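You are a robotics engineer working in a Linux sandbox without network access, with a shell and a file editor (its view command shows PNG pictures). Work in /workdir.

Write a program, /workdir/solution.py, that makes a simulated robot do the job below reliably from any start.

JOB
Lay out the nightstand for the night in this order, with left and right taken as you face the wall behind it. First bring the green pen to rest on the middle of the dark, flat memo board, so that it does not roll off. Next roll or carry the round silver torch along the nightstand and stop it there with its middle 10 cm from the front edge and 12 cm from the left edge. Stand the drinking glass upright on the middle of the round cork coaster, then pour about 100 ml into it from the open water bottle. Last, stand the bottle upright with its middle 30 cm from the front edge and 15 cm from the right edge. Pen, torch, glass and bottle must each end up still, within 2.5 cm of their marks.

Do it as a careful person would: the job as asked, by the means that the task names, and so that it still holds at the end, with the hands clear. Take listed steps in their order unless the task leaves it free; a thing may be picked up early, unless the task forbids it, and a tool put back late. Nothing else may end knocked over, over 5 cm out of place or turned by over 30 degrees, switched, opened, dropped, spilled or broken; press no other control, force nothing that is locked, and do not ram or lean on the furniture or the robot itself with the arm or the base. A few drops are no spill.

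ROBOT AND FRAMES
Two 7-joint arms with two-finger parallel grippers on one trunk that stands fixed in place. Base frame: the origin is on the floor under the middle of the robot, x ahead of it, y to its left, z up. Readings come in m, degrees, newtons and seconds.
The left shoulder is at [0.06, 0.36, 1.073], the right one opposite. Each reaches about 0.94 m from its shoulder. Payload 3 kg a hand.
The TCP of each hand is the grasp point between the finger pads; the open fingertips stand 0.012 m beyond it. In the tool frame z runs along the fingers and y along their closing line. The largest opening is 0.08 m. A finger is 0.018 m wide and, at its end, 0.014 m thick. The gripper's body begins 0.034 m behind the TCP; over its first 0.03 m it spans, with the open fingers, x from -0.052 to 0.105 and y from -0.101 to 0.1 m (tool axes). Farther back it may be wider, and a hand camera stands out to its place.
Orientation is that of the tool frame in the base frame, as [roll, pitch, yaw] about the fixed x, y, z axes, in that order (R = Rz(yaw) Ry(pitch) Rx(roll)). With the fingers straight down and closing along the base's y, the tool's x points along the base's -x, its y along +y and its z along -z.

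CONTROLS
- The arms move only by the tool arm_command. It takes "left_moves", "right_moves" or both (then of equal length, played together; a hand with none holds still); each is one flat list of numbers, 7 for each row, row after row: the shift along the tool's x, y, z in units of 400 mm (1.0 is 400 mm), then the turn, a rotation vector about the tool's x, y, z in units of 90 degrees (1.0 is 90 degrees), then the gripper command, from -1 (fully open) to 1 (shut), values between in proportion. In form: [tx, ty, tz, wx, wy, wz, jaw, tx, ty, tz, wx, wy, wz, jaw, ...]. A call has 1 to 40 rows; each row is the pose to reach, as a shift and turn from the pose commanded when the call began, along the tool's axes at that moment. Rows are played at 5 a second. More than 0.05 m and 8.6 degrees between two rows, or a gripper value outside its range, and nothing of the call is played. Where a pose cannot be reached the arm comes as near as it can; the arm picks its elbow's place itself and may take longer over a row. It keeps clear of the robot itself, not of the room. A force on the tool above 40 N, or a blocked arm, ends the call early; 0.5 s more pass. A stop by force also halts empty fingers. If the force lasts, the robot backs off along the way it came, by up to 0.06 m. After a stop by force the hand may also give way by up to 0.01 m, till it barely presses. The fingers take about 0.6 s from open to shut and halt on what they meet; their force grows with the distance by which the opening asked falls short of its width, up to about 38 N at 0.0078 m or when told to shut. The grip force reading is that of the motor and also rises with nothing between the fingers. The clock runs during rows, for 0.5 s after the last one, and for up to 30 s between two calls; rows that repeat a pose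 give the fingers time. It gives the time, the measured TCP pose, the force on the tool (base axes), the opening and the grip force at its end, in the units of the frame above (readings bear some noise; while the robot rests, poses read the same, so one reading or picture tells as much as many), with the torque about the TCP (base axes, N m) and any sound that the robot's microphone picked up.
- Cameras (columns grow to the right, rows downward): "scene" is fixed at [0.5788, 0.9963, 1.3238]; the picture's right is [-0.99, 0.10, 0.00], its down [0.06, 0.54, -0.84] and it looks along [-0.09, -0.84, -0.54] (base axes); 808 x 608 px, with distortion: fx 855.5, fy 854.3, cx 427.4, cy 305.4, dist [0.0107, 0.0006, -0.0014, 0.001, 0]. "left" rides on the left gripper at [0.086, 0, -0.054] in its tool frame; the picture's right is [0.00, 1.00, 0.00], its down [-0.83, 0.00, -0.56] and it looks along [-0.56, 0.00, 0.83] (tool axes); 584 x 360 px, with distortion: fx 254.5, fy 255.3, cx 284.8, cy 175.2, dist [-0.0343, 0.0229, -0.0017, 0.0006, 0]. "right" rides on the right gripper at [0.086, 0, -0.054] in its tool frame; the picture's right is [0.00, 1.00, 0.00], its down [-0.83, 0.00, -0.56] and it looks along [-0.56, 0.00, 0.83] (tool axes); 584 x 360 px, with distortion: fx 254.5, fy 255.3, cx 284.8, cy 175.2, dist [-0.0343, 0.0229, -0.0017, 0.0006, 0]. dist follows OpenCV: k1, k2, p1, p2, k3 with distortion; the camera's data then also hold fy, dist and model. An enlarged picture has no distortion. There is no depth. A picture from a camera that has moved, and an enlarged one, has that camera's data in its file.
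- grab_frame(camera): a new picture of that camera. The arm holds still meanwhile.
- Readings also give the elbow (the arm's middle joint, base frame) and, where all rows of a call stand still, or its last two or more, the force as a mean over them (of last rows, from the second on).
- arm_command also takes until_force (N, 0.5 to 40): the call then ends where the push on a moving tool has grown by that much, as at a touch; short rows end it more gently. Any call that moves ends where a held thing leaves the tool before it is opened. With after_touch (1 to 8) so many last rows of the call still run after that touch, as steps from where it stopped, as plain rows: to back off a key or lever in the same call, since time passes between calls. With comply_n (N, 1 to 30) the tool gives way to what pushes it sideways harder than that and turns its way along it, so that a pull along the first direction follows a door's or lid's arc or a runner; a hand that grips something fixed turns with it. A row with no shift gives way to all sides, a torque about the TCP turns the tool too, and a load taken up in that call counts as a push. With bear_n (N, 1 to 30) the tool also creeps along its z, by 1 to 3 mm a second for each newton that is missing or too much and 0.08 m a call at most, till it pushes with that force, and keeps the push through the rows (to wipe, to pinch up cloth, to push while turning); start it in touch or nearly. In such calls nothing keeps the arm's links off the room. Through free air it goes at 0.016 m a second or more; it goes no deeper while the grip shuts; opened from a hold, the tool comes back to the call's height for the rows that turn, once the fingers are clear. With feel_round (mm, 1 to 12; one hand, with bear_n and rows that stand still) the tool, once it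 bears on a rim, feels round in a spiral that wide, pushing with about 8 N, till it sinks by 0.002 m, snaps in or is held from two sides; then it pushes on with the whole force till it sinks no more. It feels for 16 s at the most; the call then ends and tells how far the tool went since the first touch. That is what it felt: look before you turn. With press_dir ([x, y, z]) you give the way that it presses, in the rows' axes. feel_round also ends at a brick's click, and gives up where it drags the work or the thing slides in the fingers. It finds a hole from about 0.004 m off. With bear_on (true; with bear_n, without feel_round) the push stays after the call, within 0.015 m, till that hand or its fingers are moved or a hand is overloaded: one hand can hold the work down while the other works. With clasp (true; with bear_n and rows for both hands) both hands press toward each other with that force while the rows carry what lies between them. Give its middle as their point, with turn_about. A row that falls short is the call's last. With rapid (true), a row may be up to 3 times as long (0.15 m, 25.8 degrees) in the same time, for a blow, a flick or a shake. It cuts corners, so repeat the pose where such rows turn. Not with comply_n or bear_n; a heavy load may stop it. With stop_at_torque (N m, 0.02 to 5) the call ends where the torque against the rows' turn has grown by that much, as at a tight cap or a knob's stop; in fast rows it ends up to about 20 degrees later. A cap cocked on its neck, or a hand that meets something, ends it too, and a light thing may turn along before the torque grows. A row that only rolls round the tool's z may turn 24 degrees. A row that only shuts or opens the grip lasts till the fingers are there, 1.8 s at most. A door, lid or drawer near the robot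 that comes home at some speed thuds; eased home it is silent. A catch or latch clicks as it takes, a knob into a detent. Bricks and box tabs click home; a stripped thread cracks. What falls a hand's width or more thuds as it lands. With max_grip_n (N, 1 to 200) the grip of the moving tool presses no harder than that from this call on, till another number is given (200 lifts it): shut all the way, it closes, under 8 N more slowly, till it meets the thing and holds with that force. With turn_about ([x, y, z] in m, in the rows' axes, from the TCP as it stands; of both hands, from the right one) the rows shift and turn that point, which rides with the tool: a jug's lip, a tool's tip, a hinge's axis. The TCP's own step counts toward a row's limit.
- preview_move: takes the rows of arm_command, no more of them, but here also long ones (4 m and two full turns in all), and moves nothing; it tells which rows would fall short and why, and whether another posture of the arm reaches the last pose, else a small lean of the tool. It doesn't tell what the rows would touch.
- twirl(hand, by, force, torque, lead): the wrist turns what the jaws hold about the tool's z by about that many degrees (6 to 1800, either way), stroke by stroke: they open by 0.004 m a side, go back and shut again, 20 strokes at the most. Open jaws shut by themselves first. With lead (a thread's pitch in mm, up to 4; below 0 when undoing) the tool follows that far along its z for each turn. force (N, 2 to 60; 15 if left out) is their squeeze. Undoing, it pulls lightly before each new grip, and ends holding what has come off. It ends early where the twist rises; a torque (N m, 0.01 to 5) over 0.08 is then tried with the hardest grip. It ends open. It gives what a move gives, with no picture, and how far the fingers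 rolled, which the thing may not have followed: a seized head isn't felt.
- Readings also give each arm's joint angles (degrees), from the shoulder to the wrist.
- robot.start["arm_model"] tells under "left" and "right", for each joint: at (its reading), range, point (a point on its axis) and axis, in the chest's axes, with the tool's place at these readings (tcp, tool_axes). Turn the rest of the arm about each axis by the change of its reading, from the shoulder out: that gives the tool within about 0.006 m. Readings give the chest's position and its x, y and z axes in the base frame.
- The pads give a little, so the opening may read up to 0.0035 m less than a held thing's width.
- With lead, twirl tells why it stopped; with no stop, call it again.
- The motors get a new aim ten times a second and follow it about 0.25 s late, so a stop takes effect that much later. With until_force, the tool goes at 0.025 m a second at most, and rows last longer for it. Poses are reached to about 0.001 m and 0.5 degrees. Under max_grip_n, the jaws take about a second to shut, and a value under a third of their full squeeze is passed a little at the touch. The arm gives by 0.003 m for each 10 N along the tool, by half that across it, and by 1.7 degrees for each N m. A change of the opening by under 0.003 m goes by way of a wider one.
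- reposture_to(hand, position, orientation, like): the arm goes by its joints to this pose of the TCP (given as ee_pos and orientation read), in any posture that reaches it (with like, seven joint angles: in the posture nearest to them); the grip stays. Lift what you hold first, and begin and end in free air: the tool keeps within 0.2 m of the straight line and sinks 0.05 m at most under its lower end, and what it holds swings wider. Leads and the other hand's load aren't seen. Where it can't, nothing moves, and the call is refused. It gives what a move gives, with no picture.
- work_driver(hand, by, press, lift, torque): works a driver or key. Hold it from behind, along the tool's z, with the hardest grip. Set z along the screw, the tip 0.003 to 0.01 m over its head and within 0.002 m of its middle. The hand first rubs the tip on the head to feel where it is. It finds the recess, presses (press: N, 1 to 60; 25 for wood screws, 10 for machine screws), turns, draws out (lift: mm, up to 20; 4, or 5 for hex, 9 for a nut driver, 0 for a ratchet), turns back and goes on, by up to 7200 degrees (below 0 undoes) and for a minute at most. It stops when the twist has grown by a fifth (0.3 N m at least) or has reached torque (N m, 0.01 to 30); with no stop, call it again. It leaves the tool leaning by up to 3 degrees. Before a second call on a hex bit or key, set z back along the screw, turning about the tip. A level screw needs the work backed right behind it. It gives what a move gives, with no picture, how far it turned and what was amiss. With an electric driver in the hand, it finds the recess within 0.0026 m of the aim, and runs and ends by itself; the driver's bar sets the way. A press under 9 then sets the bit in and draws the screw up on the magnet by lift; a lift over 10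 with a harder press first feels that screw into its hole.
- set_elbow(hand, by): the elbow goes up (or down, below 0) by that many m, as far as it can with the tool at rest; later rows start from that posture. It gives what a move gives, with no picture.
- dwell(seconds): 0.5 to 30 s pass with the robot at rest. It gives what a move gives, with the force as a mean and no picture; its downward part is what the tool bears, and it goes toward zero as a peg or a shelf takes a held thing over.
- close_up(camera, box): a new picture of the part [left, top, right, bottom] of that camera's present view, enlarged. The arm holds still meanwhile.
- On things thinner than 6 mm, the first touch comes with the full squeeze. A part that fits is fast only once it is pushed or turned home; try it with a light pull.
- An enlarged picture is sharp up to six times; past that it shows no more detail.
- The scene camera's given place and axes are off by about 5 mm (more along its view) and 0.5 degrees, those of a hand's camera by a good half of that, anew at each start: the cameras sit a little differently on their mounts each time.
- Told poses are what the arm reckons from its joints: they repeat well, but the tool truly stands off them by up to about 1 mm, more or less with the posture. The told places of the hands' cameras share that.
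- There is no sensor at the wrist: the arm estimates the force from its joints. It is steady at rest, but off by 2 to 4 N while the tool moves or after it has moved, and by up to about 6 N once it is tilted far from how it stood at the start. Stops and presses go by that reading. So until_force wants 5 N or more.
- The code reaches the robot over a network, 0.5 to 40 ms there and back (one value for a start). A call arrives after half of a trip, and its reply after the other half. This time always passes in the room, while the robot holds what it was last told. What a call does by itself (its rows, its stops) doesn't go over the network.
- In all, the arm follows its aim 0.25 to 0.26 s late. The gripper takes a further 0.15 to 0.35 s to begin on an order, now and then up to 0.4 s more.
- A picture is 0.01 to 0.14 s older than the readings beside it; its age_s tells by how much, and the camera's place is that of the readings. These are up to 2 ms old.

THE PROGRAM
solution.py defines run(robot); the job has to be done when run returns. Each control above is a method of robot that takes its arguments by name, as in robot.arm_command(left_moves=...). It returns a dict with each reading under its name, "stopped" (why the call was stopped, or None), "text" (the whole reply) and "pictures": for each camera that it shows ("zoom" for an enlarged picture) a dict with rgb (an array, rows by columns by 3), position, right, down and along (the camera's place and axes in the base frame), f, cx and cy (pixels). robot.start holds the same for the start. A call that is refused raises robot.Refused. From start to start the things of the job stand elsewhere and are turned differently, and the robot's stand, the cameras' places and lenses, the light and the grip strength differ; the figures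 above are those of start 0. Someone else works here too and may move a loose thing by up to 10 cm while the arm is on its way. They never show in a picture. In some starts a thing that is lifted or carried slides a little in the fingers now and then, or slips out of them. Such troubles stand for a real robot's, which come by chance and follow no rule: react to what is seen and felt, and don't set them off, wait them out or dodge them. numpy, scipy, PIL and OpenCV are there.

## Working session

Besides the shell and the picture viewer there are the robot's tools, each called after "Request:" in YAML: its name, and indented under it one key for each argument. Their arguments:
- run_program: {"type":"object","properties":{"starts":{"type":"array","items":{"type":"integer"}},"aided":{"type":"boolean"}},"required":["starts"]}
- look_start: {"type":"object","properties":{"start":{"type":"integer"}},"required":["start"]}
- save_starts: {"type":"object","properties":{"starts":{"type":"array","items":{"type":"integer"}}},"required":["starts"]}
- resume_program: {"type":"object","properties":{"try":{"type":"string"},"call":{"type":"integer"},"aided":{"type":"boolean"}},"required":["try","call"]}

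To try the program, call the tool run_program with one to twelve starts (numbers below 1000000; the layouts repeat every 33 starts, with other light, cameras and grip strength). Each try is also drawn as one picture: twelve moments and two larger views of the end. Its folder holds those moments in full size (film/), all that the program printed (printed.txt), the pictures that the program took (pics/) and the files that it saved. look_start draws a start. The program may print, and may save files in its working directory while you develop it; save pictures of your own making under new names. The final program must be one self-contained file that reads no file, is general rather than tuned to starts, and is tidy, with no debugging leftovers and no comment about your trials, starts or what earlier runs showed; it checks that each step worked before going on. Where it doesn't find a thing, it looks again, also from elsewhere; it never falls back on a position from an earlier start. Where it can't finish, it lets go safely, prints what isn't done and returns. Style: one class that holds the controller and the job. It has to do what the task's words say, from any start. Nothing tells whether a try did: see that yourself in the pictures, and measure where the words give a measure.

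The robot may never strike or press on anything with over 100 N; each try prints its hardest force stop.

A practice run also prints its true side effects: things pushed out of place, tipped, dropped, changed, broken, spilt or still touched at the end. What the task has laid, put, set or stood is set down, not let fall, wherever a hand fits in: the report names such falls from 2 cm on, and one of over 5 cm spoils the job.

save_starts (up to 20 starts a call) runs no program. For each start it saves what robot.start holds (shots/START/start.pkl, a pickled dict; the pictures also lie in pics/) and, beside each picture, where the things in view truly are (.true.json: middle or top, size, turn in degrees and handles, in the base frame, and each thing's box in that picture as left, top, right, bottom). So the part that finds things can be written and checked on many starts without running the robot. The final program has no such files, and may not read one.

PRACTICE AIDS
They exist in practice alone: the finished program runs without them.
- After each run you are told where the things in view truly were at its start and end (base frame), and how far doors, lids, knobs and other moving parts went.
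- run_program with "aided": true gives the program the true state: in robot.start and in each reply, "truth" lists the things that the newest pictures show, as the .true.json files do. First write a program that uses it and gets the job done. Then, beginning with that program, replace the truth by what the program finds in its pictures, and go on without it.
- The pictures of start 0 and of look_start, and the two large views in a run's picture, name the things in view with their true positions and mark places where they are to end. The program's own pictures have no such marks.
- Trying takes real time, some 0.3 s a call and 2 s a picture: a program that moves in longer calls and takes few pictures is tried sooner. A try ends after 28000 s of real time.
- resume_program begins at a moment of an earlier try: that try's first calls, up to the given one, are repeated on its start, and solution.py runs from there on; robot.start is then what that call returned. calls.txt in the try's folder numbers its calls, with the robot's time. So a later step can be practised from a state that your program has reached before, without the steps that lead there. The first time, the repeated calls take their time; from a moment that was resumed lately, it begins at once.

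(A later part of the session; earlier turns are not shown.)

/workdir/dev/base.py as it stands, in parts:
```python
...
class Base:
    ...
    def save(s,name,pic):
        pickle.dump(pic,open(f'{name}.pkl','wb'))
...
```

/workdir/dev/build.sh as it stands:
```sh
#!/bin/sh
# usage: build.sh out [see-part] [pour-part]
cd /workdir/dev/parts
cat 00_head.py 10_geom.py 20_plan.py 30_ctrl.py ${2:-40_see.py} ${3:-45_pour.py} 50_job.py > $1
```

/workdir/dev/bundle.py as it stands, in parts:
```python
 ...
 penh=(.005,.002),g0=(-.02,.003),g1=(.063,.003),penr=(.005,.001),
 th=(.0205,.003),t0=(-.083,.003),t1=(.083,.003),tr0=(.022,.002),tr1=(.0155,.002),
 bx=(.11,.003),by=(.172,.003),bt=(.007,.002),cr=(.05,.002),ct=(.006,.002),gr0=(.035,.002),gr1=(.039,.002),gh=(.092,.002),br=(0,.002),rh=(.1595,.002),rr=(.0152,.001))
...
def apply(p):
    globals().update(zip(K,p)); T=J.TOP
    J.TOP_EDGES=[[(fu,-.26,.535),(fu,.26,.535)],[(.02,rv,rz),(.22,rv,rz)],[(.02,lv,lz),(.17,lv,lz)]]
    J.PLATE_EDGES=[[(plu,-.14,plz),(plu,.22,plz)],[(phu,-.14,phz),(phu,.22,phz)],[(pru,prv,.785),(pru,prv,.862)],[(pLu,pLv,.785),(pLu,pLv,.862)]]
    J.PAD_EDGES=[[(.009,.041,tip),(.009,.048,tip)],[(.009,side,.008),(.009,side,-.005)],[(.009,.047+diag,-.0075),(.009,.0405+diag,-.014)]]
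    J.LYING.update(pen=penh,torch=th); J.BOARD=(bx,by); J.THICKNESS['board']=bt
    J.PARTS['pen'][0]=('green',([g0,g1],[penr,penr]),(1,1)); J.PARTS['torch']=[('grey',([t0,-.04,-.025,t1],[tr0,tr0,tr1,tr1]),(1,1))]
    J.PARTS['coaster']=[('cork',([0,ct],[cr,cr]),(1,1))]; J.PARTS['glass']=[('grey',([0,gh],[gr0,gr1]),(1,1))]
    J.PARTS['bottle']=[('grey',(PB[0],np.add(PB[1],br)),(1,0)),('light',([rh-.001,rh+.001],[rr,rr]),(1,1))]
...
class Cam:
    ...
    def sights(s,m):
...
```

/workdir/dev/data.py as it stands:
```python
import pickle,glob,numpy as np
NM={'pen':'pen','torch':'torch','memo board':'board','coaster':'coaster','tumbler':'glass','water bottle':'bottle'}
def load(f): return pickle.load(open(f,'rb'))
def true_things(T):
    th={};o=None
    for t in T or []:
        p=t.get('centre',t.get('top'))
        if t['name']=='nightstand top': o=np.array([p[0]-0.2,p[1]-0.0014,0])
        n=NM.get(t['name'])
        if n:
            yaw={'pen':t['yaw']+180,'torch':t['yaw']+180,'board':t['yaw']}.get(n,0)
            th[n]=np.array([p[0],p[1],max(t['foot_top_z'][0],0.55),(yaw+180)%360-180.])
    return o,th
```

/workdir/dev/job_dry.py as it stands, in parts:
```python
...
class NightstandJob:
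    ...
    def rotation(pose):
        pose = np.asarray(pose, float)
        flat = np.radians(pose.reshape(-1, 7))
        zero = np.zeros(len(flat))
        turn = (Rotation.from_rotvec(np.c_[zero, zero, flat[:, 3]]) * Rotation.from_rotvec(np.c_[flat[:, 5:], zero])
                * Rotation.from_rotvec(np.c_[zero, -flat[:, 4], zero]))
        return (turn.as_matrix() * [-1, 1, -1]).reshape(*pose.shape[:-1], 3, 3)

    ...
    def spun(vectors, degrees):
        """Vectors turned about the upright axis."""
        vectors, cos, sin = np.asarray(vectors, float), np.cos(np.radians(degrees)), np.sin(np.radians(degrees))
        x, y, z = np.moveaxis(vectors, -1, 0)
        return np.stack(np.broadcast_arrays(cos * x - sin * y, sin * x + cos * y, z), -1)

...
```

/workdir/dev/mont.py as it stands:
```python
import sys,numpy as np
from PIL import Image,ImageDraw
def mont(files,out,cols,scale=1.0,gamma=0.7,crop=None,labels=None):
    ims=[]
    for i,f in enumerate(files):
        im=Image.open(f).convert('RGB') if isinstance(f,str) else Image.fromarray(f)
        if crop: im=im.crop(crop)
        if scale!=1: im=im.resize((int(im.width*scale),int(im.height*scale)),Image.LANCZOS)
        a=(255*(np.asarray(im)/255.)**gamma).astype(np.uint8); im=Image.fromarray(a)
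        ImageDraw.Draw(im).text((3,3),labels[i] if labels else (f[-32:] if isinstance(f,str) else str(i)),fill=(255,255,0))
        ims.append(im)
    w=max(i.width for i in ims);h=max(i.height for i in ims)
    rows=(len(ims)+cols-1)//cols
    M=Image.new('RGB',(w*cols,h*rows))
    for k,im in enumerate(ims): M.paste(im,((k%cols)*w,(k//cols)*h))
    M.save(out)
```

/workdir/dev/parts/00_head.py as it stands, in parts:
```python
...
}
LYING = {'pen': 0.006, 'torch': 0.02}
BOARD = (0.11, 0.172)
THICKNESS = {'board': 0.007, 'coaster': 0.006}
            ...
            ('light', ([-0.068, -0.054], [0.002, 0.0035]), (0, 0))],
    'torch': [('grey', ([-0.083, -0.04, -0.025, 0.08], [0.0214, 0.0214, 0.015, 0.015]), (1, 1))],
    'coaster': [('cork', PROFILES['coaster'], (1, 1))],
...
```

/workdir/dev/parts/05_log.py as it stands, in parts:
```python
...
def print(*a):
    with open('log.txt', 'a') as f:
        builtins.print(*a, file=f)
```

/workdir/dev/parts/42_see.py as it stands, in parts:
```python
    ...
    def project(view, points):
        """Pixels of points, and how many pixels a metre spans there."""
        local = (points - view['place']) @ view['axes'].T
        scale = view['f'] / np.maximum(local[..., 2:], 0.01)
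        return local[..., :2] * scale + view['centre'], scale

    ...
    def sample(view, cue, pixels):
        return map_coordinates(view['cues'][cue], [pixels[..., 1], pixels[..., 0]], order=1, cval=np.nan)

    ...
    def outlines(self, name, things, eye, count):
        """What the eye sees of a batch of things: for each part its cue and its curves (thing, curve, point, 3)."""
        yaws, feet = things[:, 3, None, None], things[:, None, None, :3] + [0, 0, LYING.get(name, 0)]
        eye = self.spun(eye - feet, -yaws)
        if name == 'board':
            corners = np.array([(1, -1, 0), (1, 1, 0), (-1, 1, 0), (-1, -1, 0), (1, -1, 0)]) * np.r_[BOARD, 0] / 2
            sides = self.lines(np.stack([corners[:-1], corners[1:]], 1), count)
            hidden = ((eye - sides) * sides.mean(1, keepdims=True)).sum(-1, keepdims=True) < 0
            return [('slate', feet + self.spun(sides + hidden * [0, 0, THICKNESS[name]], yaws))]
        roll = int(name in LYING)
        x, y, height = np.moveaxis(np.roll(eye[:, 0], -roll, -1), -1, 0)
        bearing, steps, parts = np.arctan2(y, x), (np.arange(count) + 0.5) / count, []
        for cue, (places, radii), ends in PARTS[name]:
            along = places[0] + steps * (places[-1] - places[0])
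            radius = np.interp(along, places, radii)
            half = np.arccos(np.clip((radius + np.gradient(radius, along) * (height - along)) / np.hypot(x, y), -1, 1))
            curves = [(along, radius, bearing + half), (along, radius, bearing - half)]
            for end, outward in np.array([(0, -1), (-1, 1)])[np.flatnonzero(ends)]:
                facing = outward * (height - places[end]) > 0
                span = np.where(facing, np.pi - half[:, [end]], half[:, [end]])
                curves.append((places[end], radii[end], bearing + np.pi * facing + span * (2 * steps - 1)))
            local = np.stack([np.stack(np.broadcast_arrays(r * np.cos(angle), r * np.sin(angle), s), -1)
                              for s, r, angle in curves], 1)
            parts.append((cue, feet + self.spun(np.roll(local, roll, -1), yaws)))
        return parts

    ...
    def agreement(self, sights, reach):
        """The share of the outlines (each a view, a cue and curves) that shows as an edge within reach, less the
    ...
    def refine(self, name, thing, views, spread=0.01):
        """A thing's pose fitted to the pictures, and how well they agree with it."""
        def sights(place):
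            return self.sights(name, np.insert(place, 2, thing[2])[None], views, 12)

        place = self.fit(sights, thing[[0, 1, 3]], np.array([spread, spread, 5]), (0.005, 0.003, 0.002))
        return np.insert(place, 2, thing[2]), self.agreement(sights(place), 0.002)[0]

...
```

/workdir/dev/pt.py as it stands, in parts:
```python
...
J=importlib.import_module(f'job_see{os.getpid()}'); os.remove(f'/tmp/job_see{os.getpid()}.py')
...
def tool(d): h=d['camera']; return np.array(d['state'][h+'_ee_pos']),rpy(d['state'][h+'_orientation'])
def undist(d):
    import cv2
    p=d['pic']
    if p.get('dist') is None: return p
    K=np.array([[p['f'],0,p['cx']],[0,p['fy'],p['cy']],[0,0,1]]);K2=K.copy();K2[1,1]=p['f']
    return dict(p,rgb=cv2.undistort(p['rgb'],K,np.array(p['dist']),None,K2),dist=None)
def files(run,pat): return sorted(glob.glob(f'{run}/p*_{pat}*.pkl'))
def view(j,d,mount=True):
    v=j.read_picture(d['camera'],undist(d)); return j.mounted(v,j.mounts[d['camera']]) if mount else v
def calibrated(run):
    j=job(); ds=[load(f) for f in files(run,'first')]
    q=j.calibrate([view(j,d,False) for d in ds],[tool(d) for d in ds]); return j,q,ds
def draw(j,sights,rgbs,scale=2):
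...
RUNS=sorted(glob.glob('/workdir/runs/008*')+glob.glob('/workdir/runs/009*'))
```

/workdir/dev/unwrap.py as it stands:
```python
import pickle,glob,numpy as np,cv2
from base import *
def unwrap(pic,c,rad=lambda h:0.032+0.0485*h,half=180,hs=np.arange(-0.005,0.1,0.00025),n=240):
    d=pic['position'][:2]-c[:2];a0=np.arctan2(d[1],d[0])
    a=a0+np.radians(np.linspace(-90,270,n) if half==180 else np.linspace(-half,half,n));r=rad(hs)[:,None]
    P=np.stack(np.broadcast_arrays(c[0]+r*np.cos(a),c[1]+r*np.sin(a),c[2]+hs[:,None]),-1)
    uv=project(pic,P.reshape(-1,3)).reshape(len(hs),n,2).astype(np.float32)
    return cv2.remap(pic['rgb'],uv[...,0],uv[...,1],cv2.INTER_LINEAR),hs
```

```bash
cd /workdir/dev; python - <<'E'
s=open('parts/42_see.py').read()
s=s.replace("""            parts.append((cue, feet + self.spun(np.roll(local, roll, -1), yaws)))""","""            local[..., 1] -= SAG.get(name, 0) * local[..., 2]
            parts.append((cue, feet + self.spun(np.roll(local, roll, -1), yaws)))""")
open('parts/42_see.py','w').write(s)
s=open('parts/00_head.py').read()
s=s.replace("BOARD = (0.11","SAG = {'torch': 0.05}    # its thin end lies lower\nBOARD = (0.11")
open('parts/00_head.py','w').write(s)
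s=open('bundle.py').read()
s=s.replace("th=(.0205,.003),","th=(.0205,.003),sag=(.05,.02),").replace("J.LYING.update(","J.SAG['torch']=sag; J.LYING.update(")
open('bundle.py','w').write(s)
E
export OMP_NUM_THREADS=1; python bundle.py | tail -4
python - <<'E'
from pt import *
from mont import mont
from unwrap import unwrap
import cv2
M=load('mounts.pkl'); ims=[];lab=[]
for run in RUNS[:4]:
    j,q,ds=calibrated(run); j.mounts={h:M[run,h] for h in j.mounts}
    for f in files(run,'pour'):
        d=load(f); im=d['pic']['rgb']; ims.append(im[:,90:500]); lab.append(f[-28:])
mont(ims,'m1.png',5,0.95,gamma=0.75,labels=lab)
E
```

```text
rms 0.28089196165709246
{'fu': 0.001, 'rv': -0.2741, 'rz': 0.5457, 'lv': 0.2764, 'lz': 0.5458, 'plu': 0.4017, 'plz': 0.7781, 'phu': 0.4064, 'phz': 0.8659, 'pru': 0.4035, 'prv': -0.1472, 'pLu': 0.4045, 'pLv': 0.2234, 'tip': 0.0102, 'side': 0.0495, 'diag': -0.0008, 'penh': 0.0069, 'g0': -0.0176, 'g1': 0.0611, 'penr': 0.0038, 'th': 0.0168, 'sag': 0.0544, 't0': -0.0826, 't1': 0.0817, 'tr0': 0.0212, 'tr1': 0.0153, 'bx': 0.1084, 'by': 0.1702, 'bt': 0.0046, 'cr': 0.0494, 'ct': 0.0051, 'gr0': 0.0358, 'gr1': 0.0408, 'gh': 0.0912, 'br': 0.0001, 'rh': 0.1586, 'rr': 0.0152}
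left [-1.4 -0.1  0.5 -0.2 -1.3  0.3] [1.7 1.3 3.6 1.4 1.3 0.9]
right [ 0.6 -0.  -1.1  0.4 -0.   0.3] [1.8 1.4 3.7 2.1 0.9 1.3]
```

View /workdir/dev/m1.png

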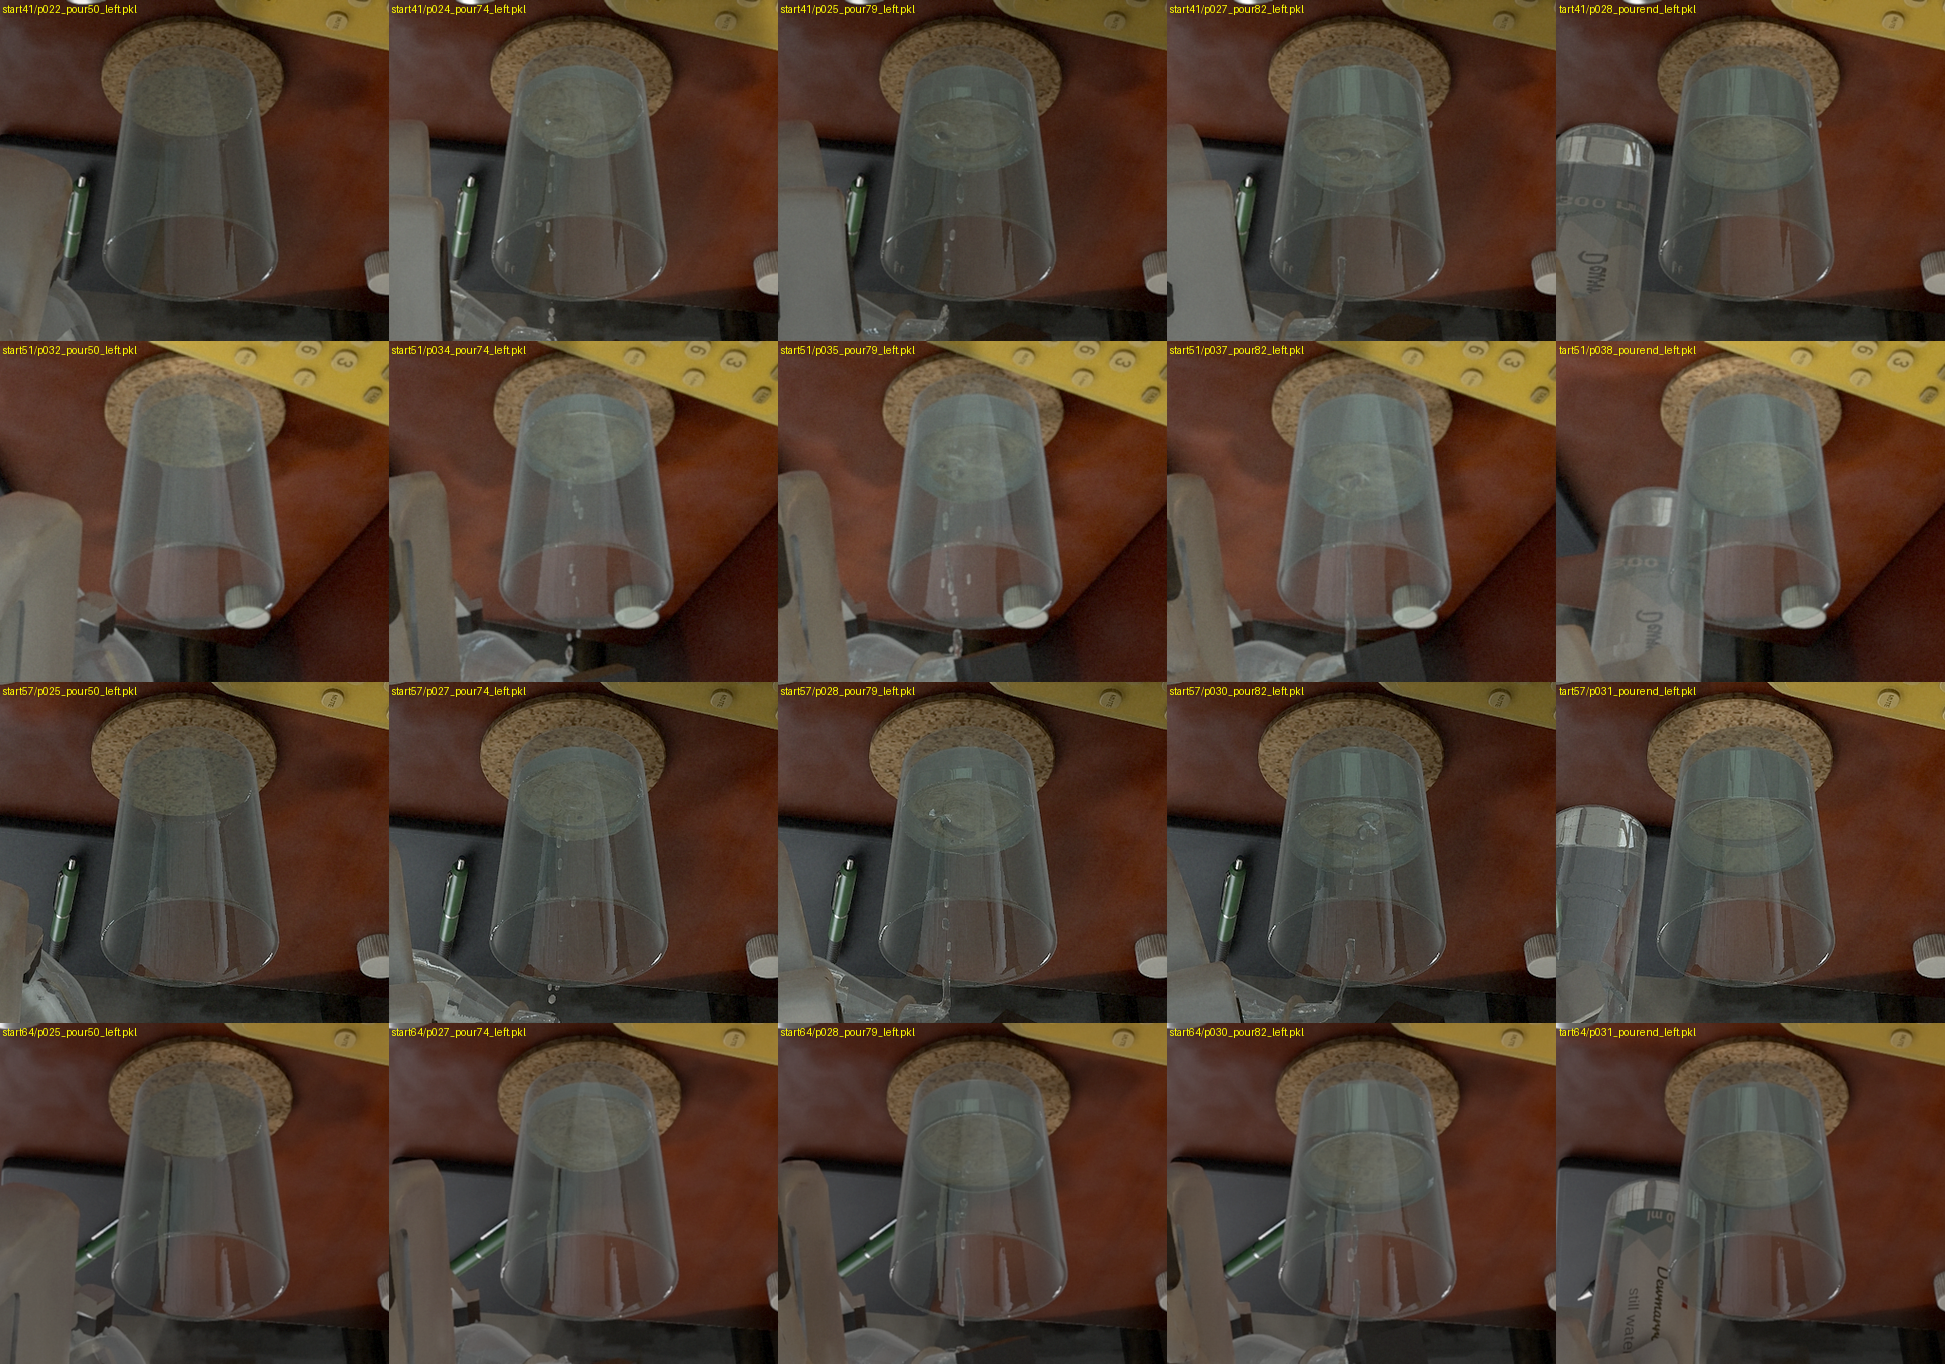

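```bash
cd /workdir/dev; sed -i "s/LYING = {'pen': 0.006, 'torch': 0.02}/LYING = {'pen': 0.006, 'torch': 0.0205}/; s/(\[-0.083, -0.04, -0.025, 0.08\], \[0.0214, 0.0214, 0.015, 0.015\])/([-0.083, -0.04, -0.025, 0.082], [0.0212, 0.0212, 0.0153, 0.0153])/" parts/00_head.py
sed -i "s/local\[..., 1\] -= SAG.get(name, 0) \* local\[..., 2\]/local[..., 1] -= SAG.get(name, 0) * (local[..., 2] - places[0])/" parts/42_see.py
cat > t7.py <<'E'
from pt import *
import cv2
from PIL import Image,ImageDraw
M=load('mounts.pkl')
hs=np.arange(0.008,0.075,0.00025)
W=Image.new('RGB',(1900,1300),'white');D=ImageDraw.Draw(W)
for a,run in enumerate(RUNS[:4]):
    j,q,ds=calibrated(run); j.mounts={h:M[run,h] for h in j.mounts}
    for b,f in enumerate(files(run,'pour')):
        d=load(f); v=view(j,d); j.things=d['things']
        if b==0: g,q=j.refine('glass',j.things['glass'],[v]); print((g-j.things['glass'])*1000,q)
        rgb=cv2.GaussianBlur(d['pic']['rgb'].astype(np.float32),(0,0),0.7)/j.white['left']+0.03
        v['cues']['bg']=rgb[...,2]/rgb[...,1]; v['cues']['gr']=rgb[...,1]/rgb[...,0]; v['cues']['l']=rgb[...,1]
        e=v['place']-g[:3]; a0=np.degrees(np.arctan2(e[1],e[0]))
        x0,y0=b*380,a*325
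        for t in range(10,75,10): D.line([x0+(t-8)*5.5,y0,x0+(t-8)*5.5,y0+300],fill=(220,220,220)); D.text((x0+(t-8)*5.5,y0+300),str(t),fill='black')
        for side,cue,col,off in((0,'bg','blue',80),(180,'gr','green',160),(180,'l','red',240)):
            P=g[:3]+j.spun(np.c_[0.032+0.0485*hs,0*hs,hs][:,None],a0+side+np.linspace(-50,50,60))
            s=j.sample(v,cue,j.project(v,P)[0]); dr=(s[:-8]-s[8:]).mean(1)
            D.line([(x0+(h-0.008)*5500,y0+off-k*900) for h,k in zip(hs[4:-4],dr)],fill=col,width=2)
        D.text((x0+5,y0),f[-28:],fill='black')
W.save('m1.png')
E
python t7.py
```

```text
[-0.2 -0.3  0.  -0. ] 0.6525363797942797
[ 1.4  0.9  0.  -0. ] 0.8266430348157883
[ 2.2 -0.4  0.  -0. ] 0.601746695737044
[0.7 1.9 0.  0. ] 0.6457809433341026
```

View /workdir/dev/m1.png

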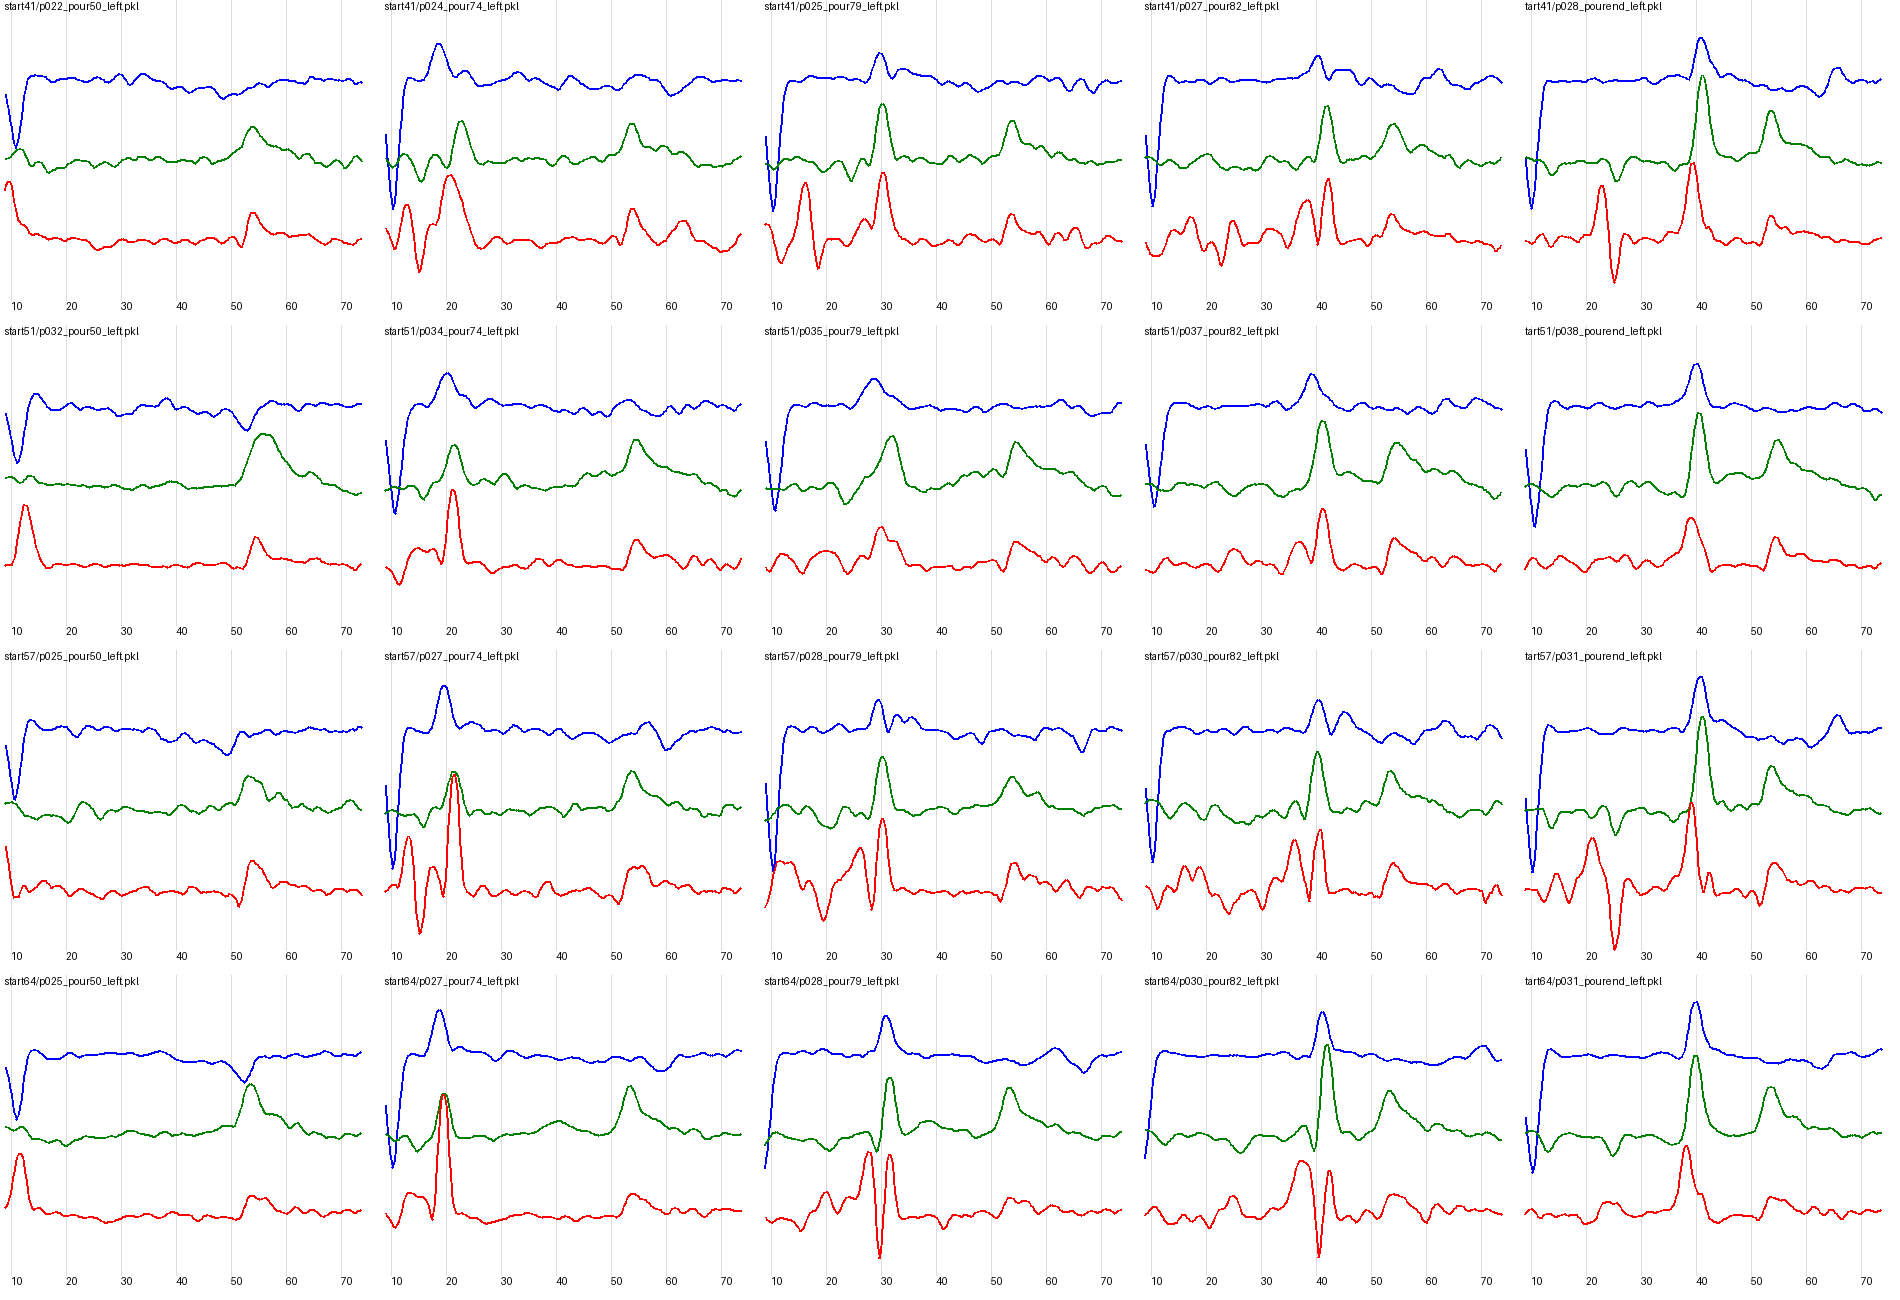

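```bash
cd /workdir/dev; python - <<'E'
from pt import *
from mont import mont
M=load('mounts.pkl'); ims=[];lab=[]
for run in RUNS[:4]:
    j,q,ds=calibrated(run); j.mounts={h:M[run,h] for h in j.mounts}
    for f in files(run,'ring'):
        d=load(f); v=view(j,d); n,grasp=d['held']; p,R=tool(d); Rg=j.rotation(grasp)
        a=np.linspace(0,2*np.pi,48,endpoint=False).reshape(2,-1); ring=d['things']['bottle'][:3]+np.stack([0.0152*np.cos(a),0.0152*np.sin(a),0.159+0*a],-1)
        c=p+(ring-grasp[:3])@Rg@R.T
        ims+=draw(j,[(v,'light',c)],{'right':undist(d)['rgb']},1); lab.append(f[-28:])
mont(ims,'m1.png',3,1,gamma=1,labels=lab)
E
```

```text
(no output)
```

View /workdir/dev/m1.png

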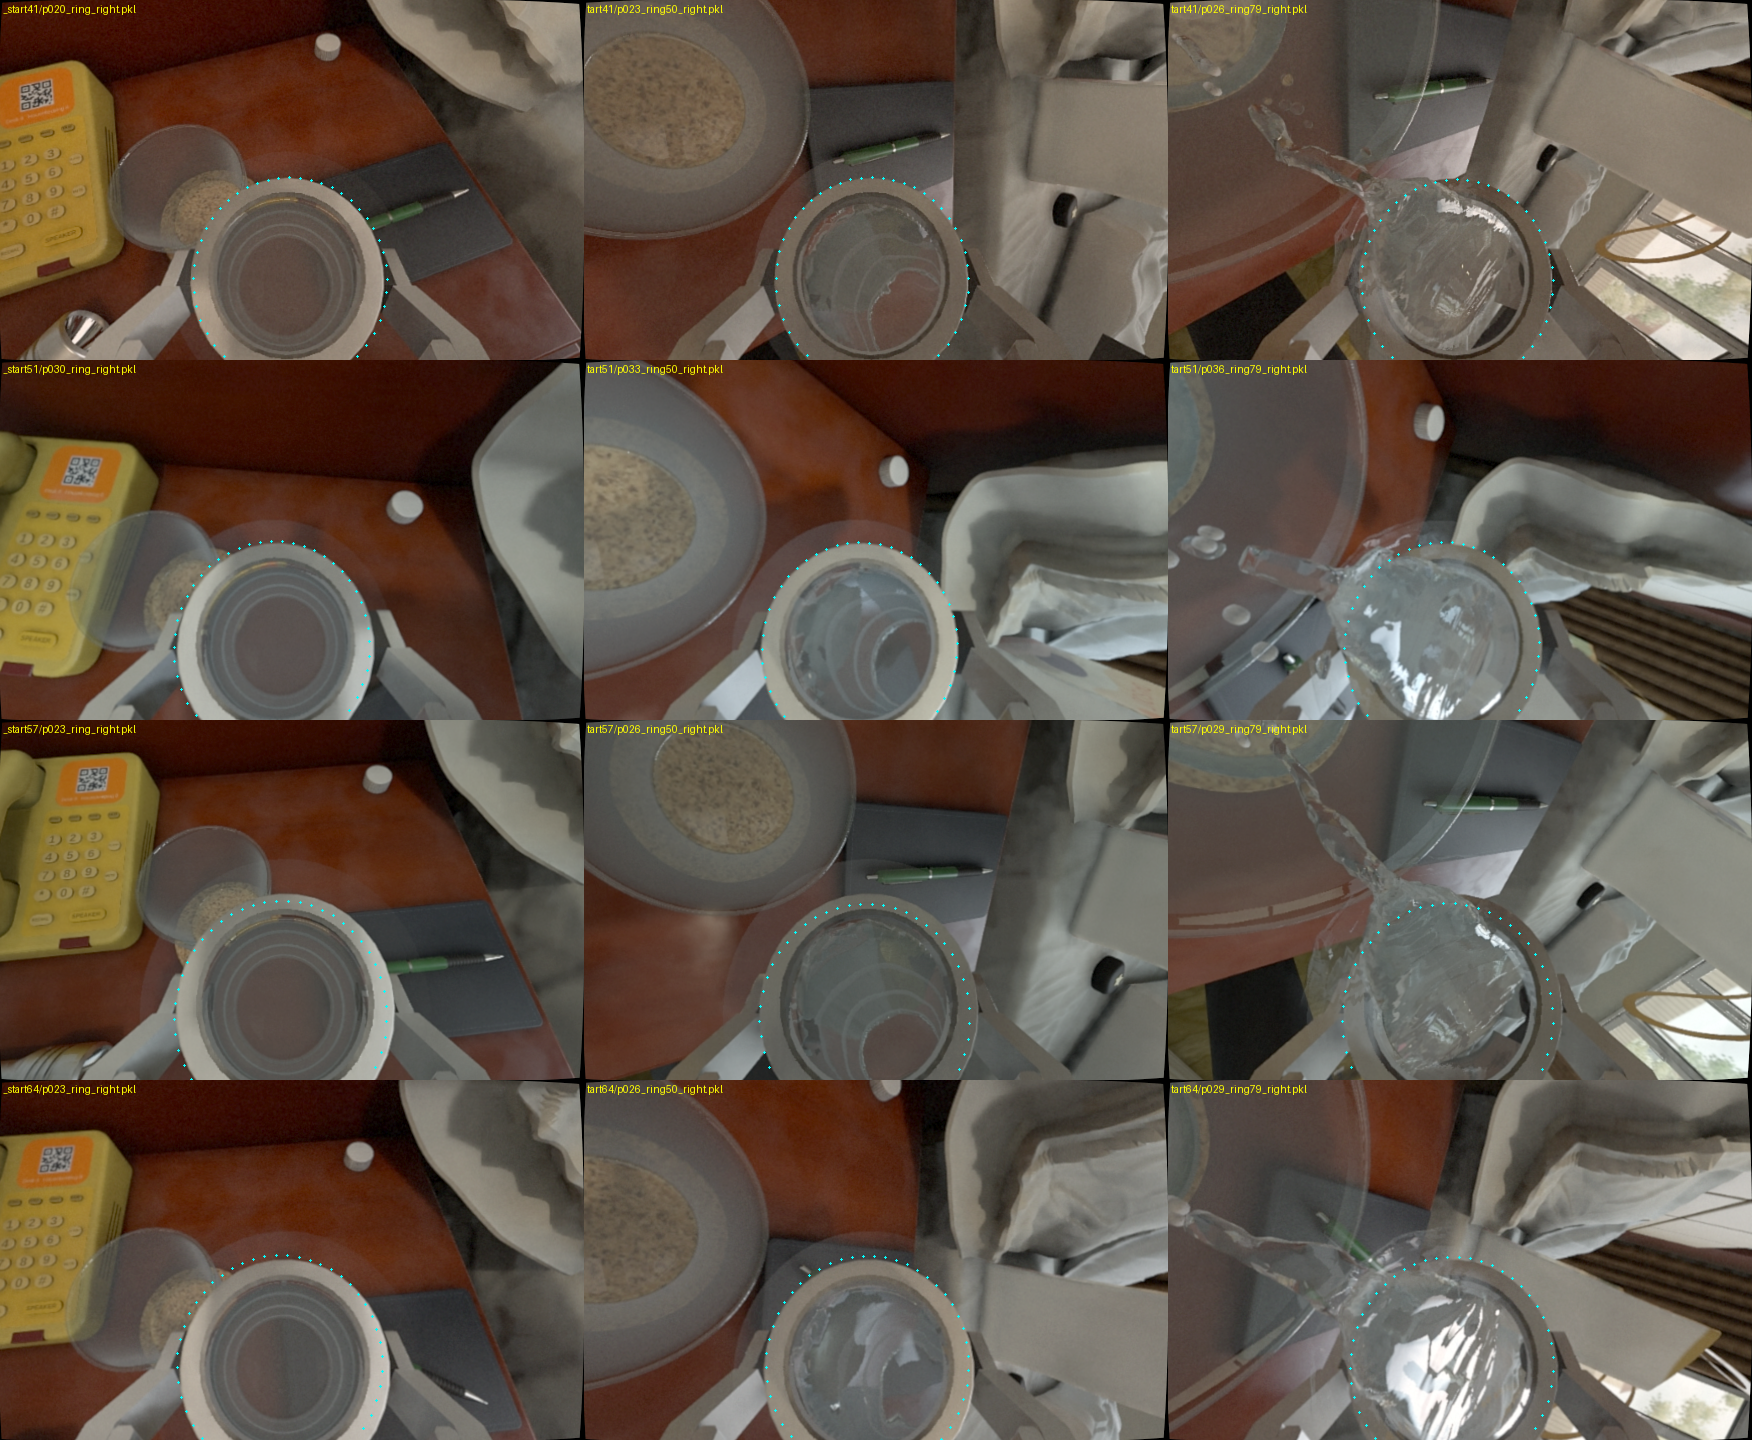

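```bash
cd /workdir/dev; python - <<'E'
from pt import *
from mont import mont
import cv2
M=load('mounts.pkl'); ims=[];lab=[]
for run in RUNS[:4]:
    j,q,ds=calibrated(run); j.mounts={h:M[run,h] for h in j.mounts}
    for f in files(run,'survey')[-2:]:
        d=load(f); v=view(j,d); T=d['things']['pen']
        s,t=np.meshgrid(np.arange(-.11,.11,.0003),np.arange(-.025,.025,.0003))
        P=T[:3]+j.spun(np.stack([s,t,0*s+.006],-1),T[3]); uv=j.project(v,P)[0].astype(np.float32)
        ims.append(cv2.remap(d['pic']['rgb'],uv[...,0],uv[...,1],cv2.INTER_CUBIC))
        lab.append(f[-28:]+' '+' '.join('%.2f'%j.agreement([x],.002)[0] for x in j.sights('pen',T[None],[v],12)))
mont(ims,'m1.png',2,1,gamma=0.7,labels=lab)
E
```

```text
(no output)
```

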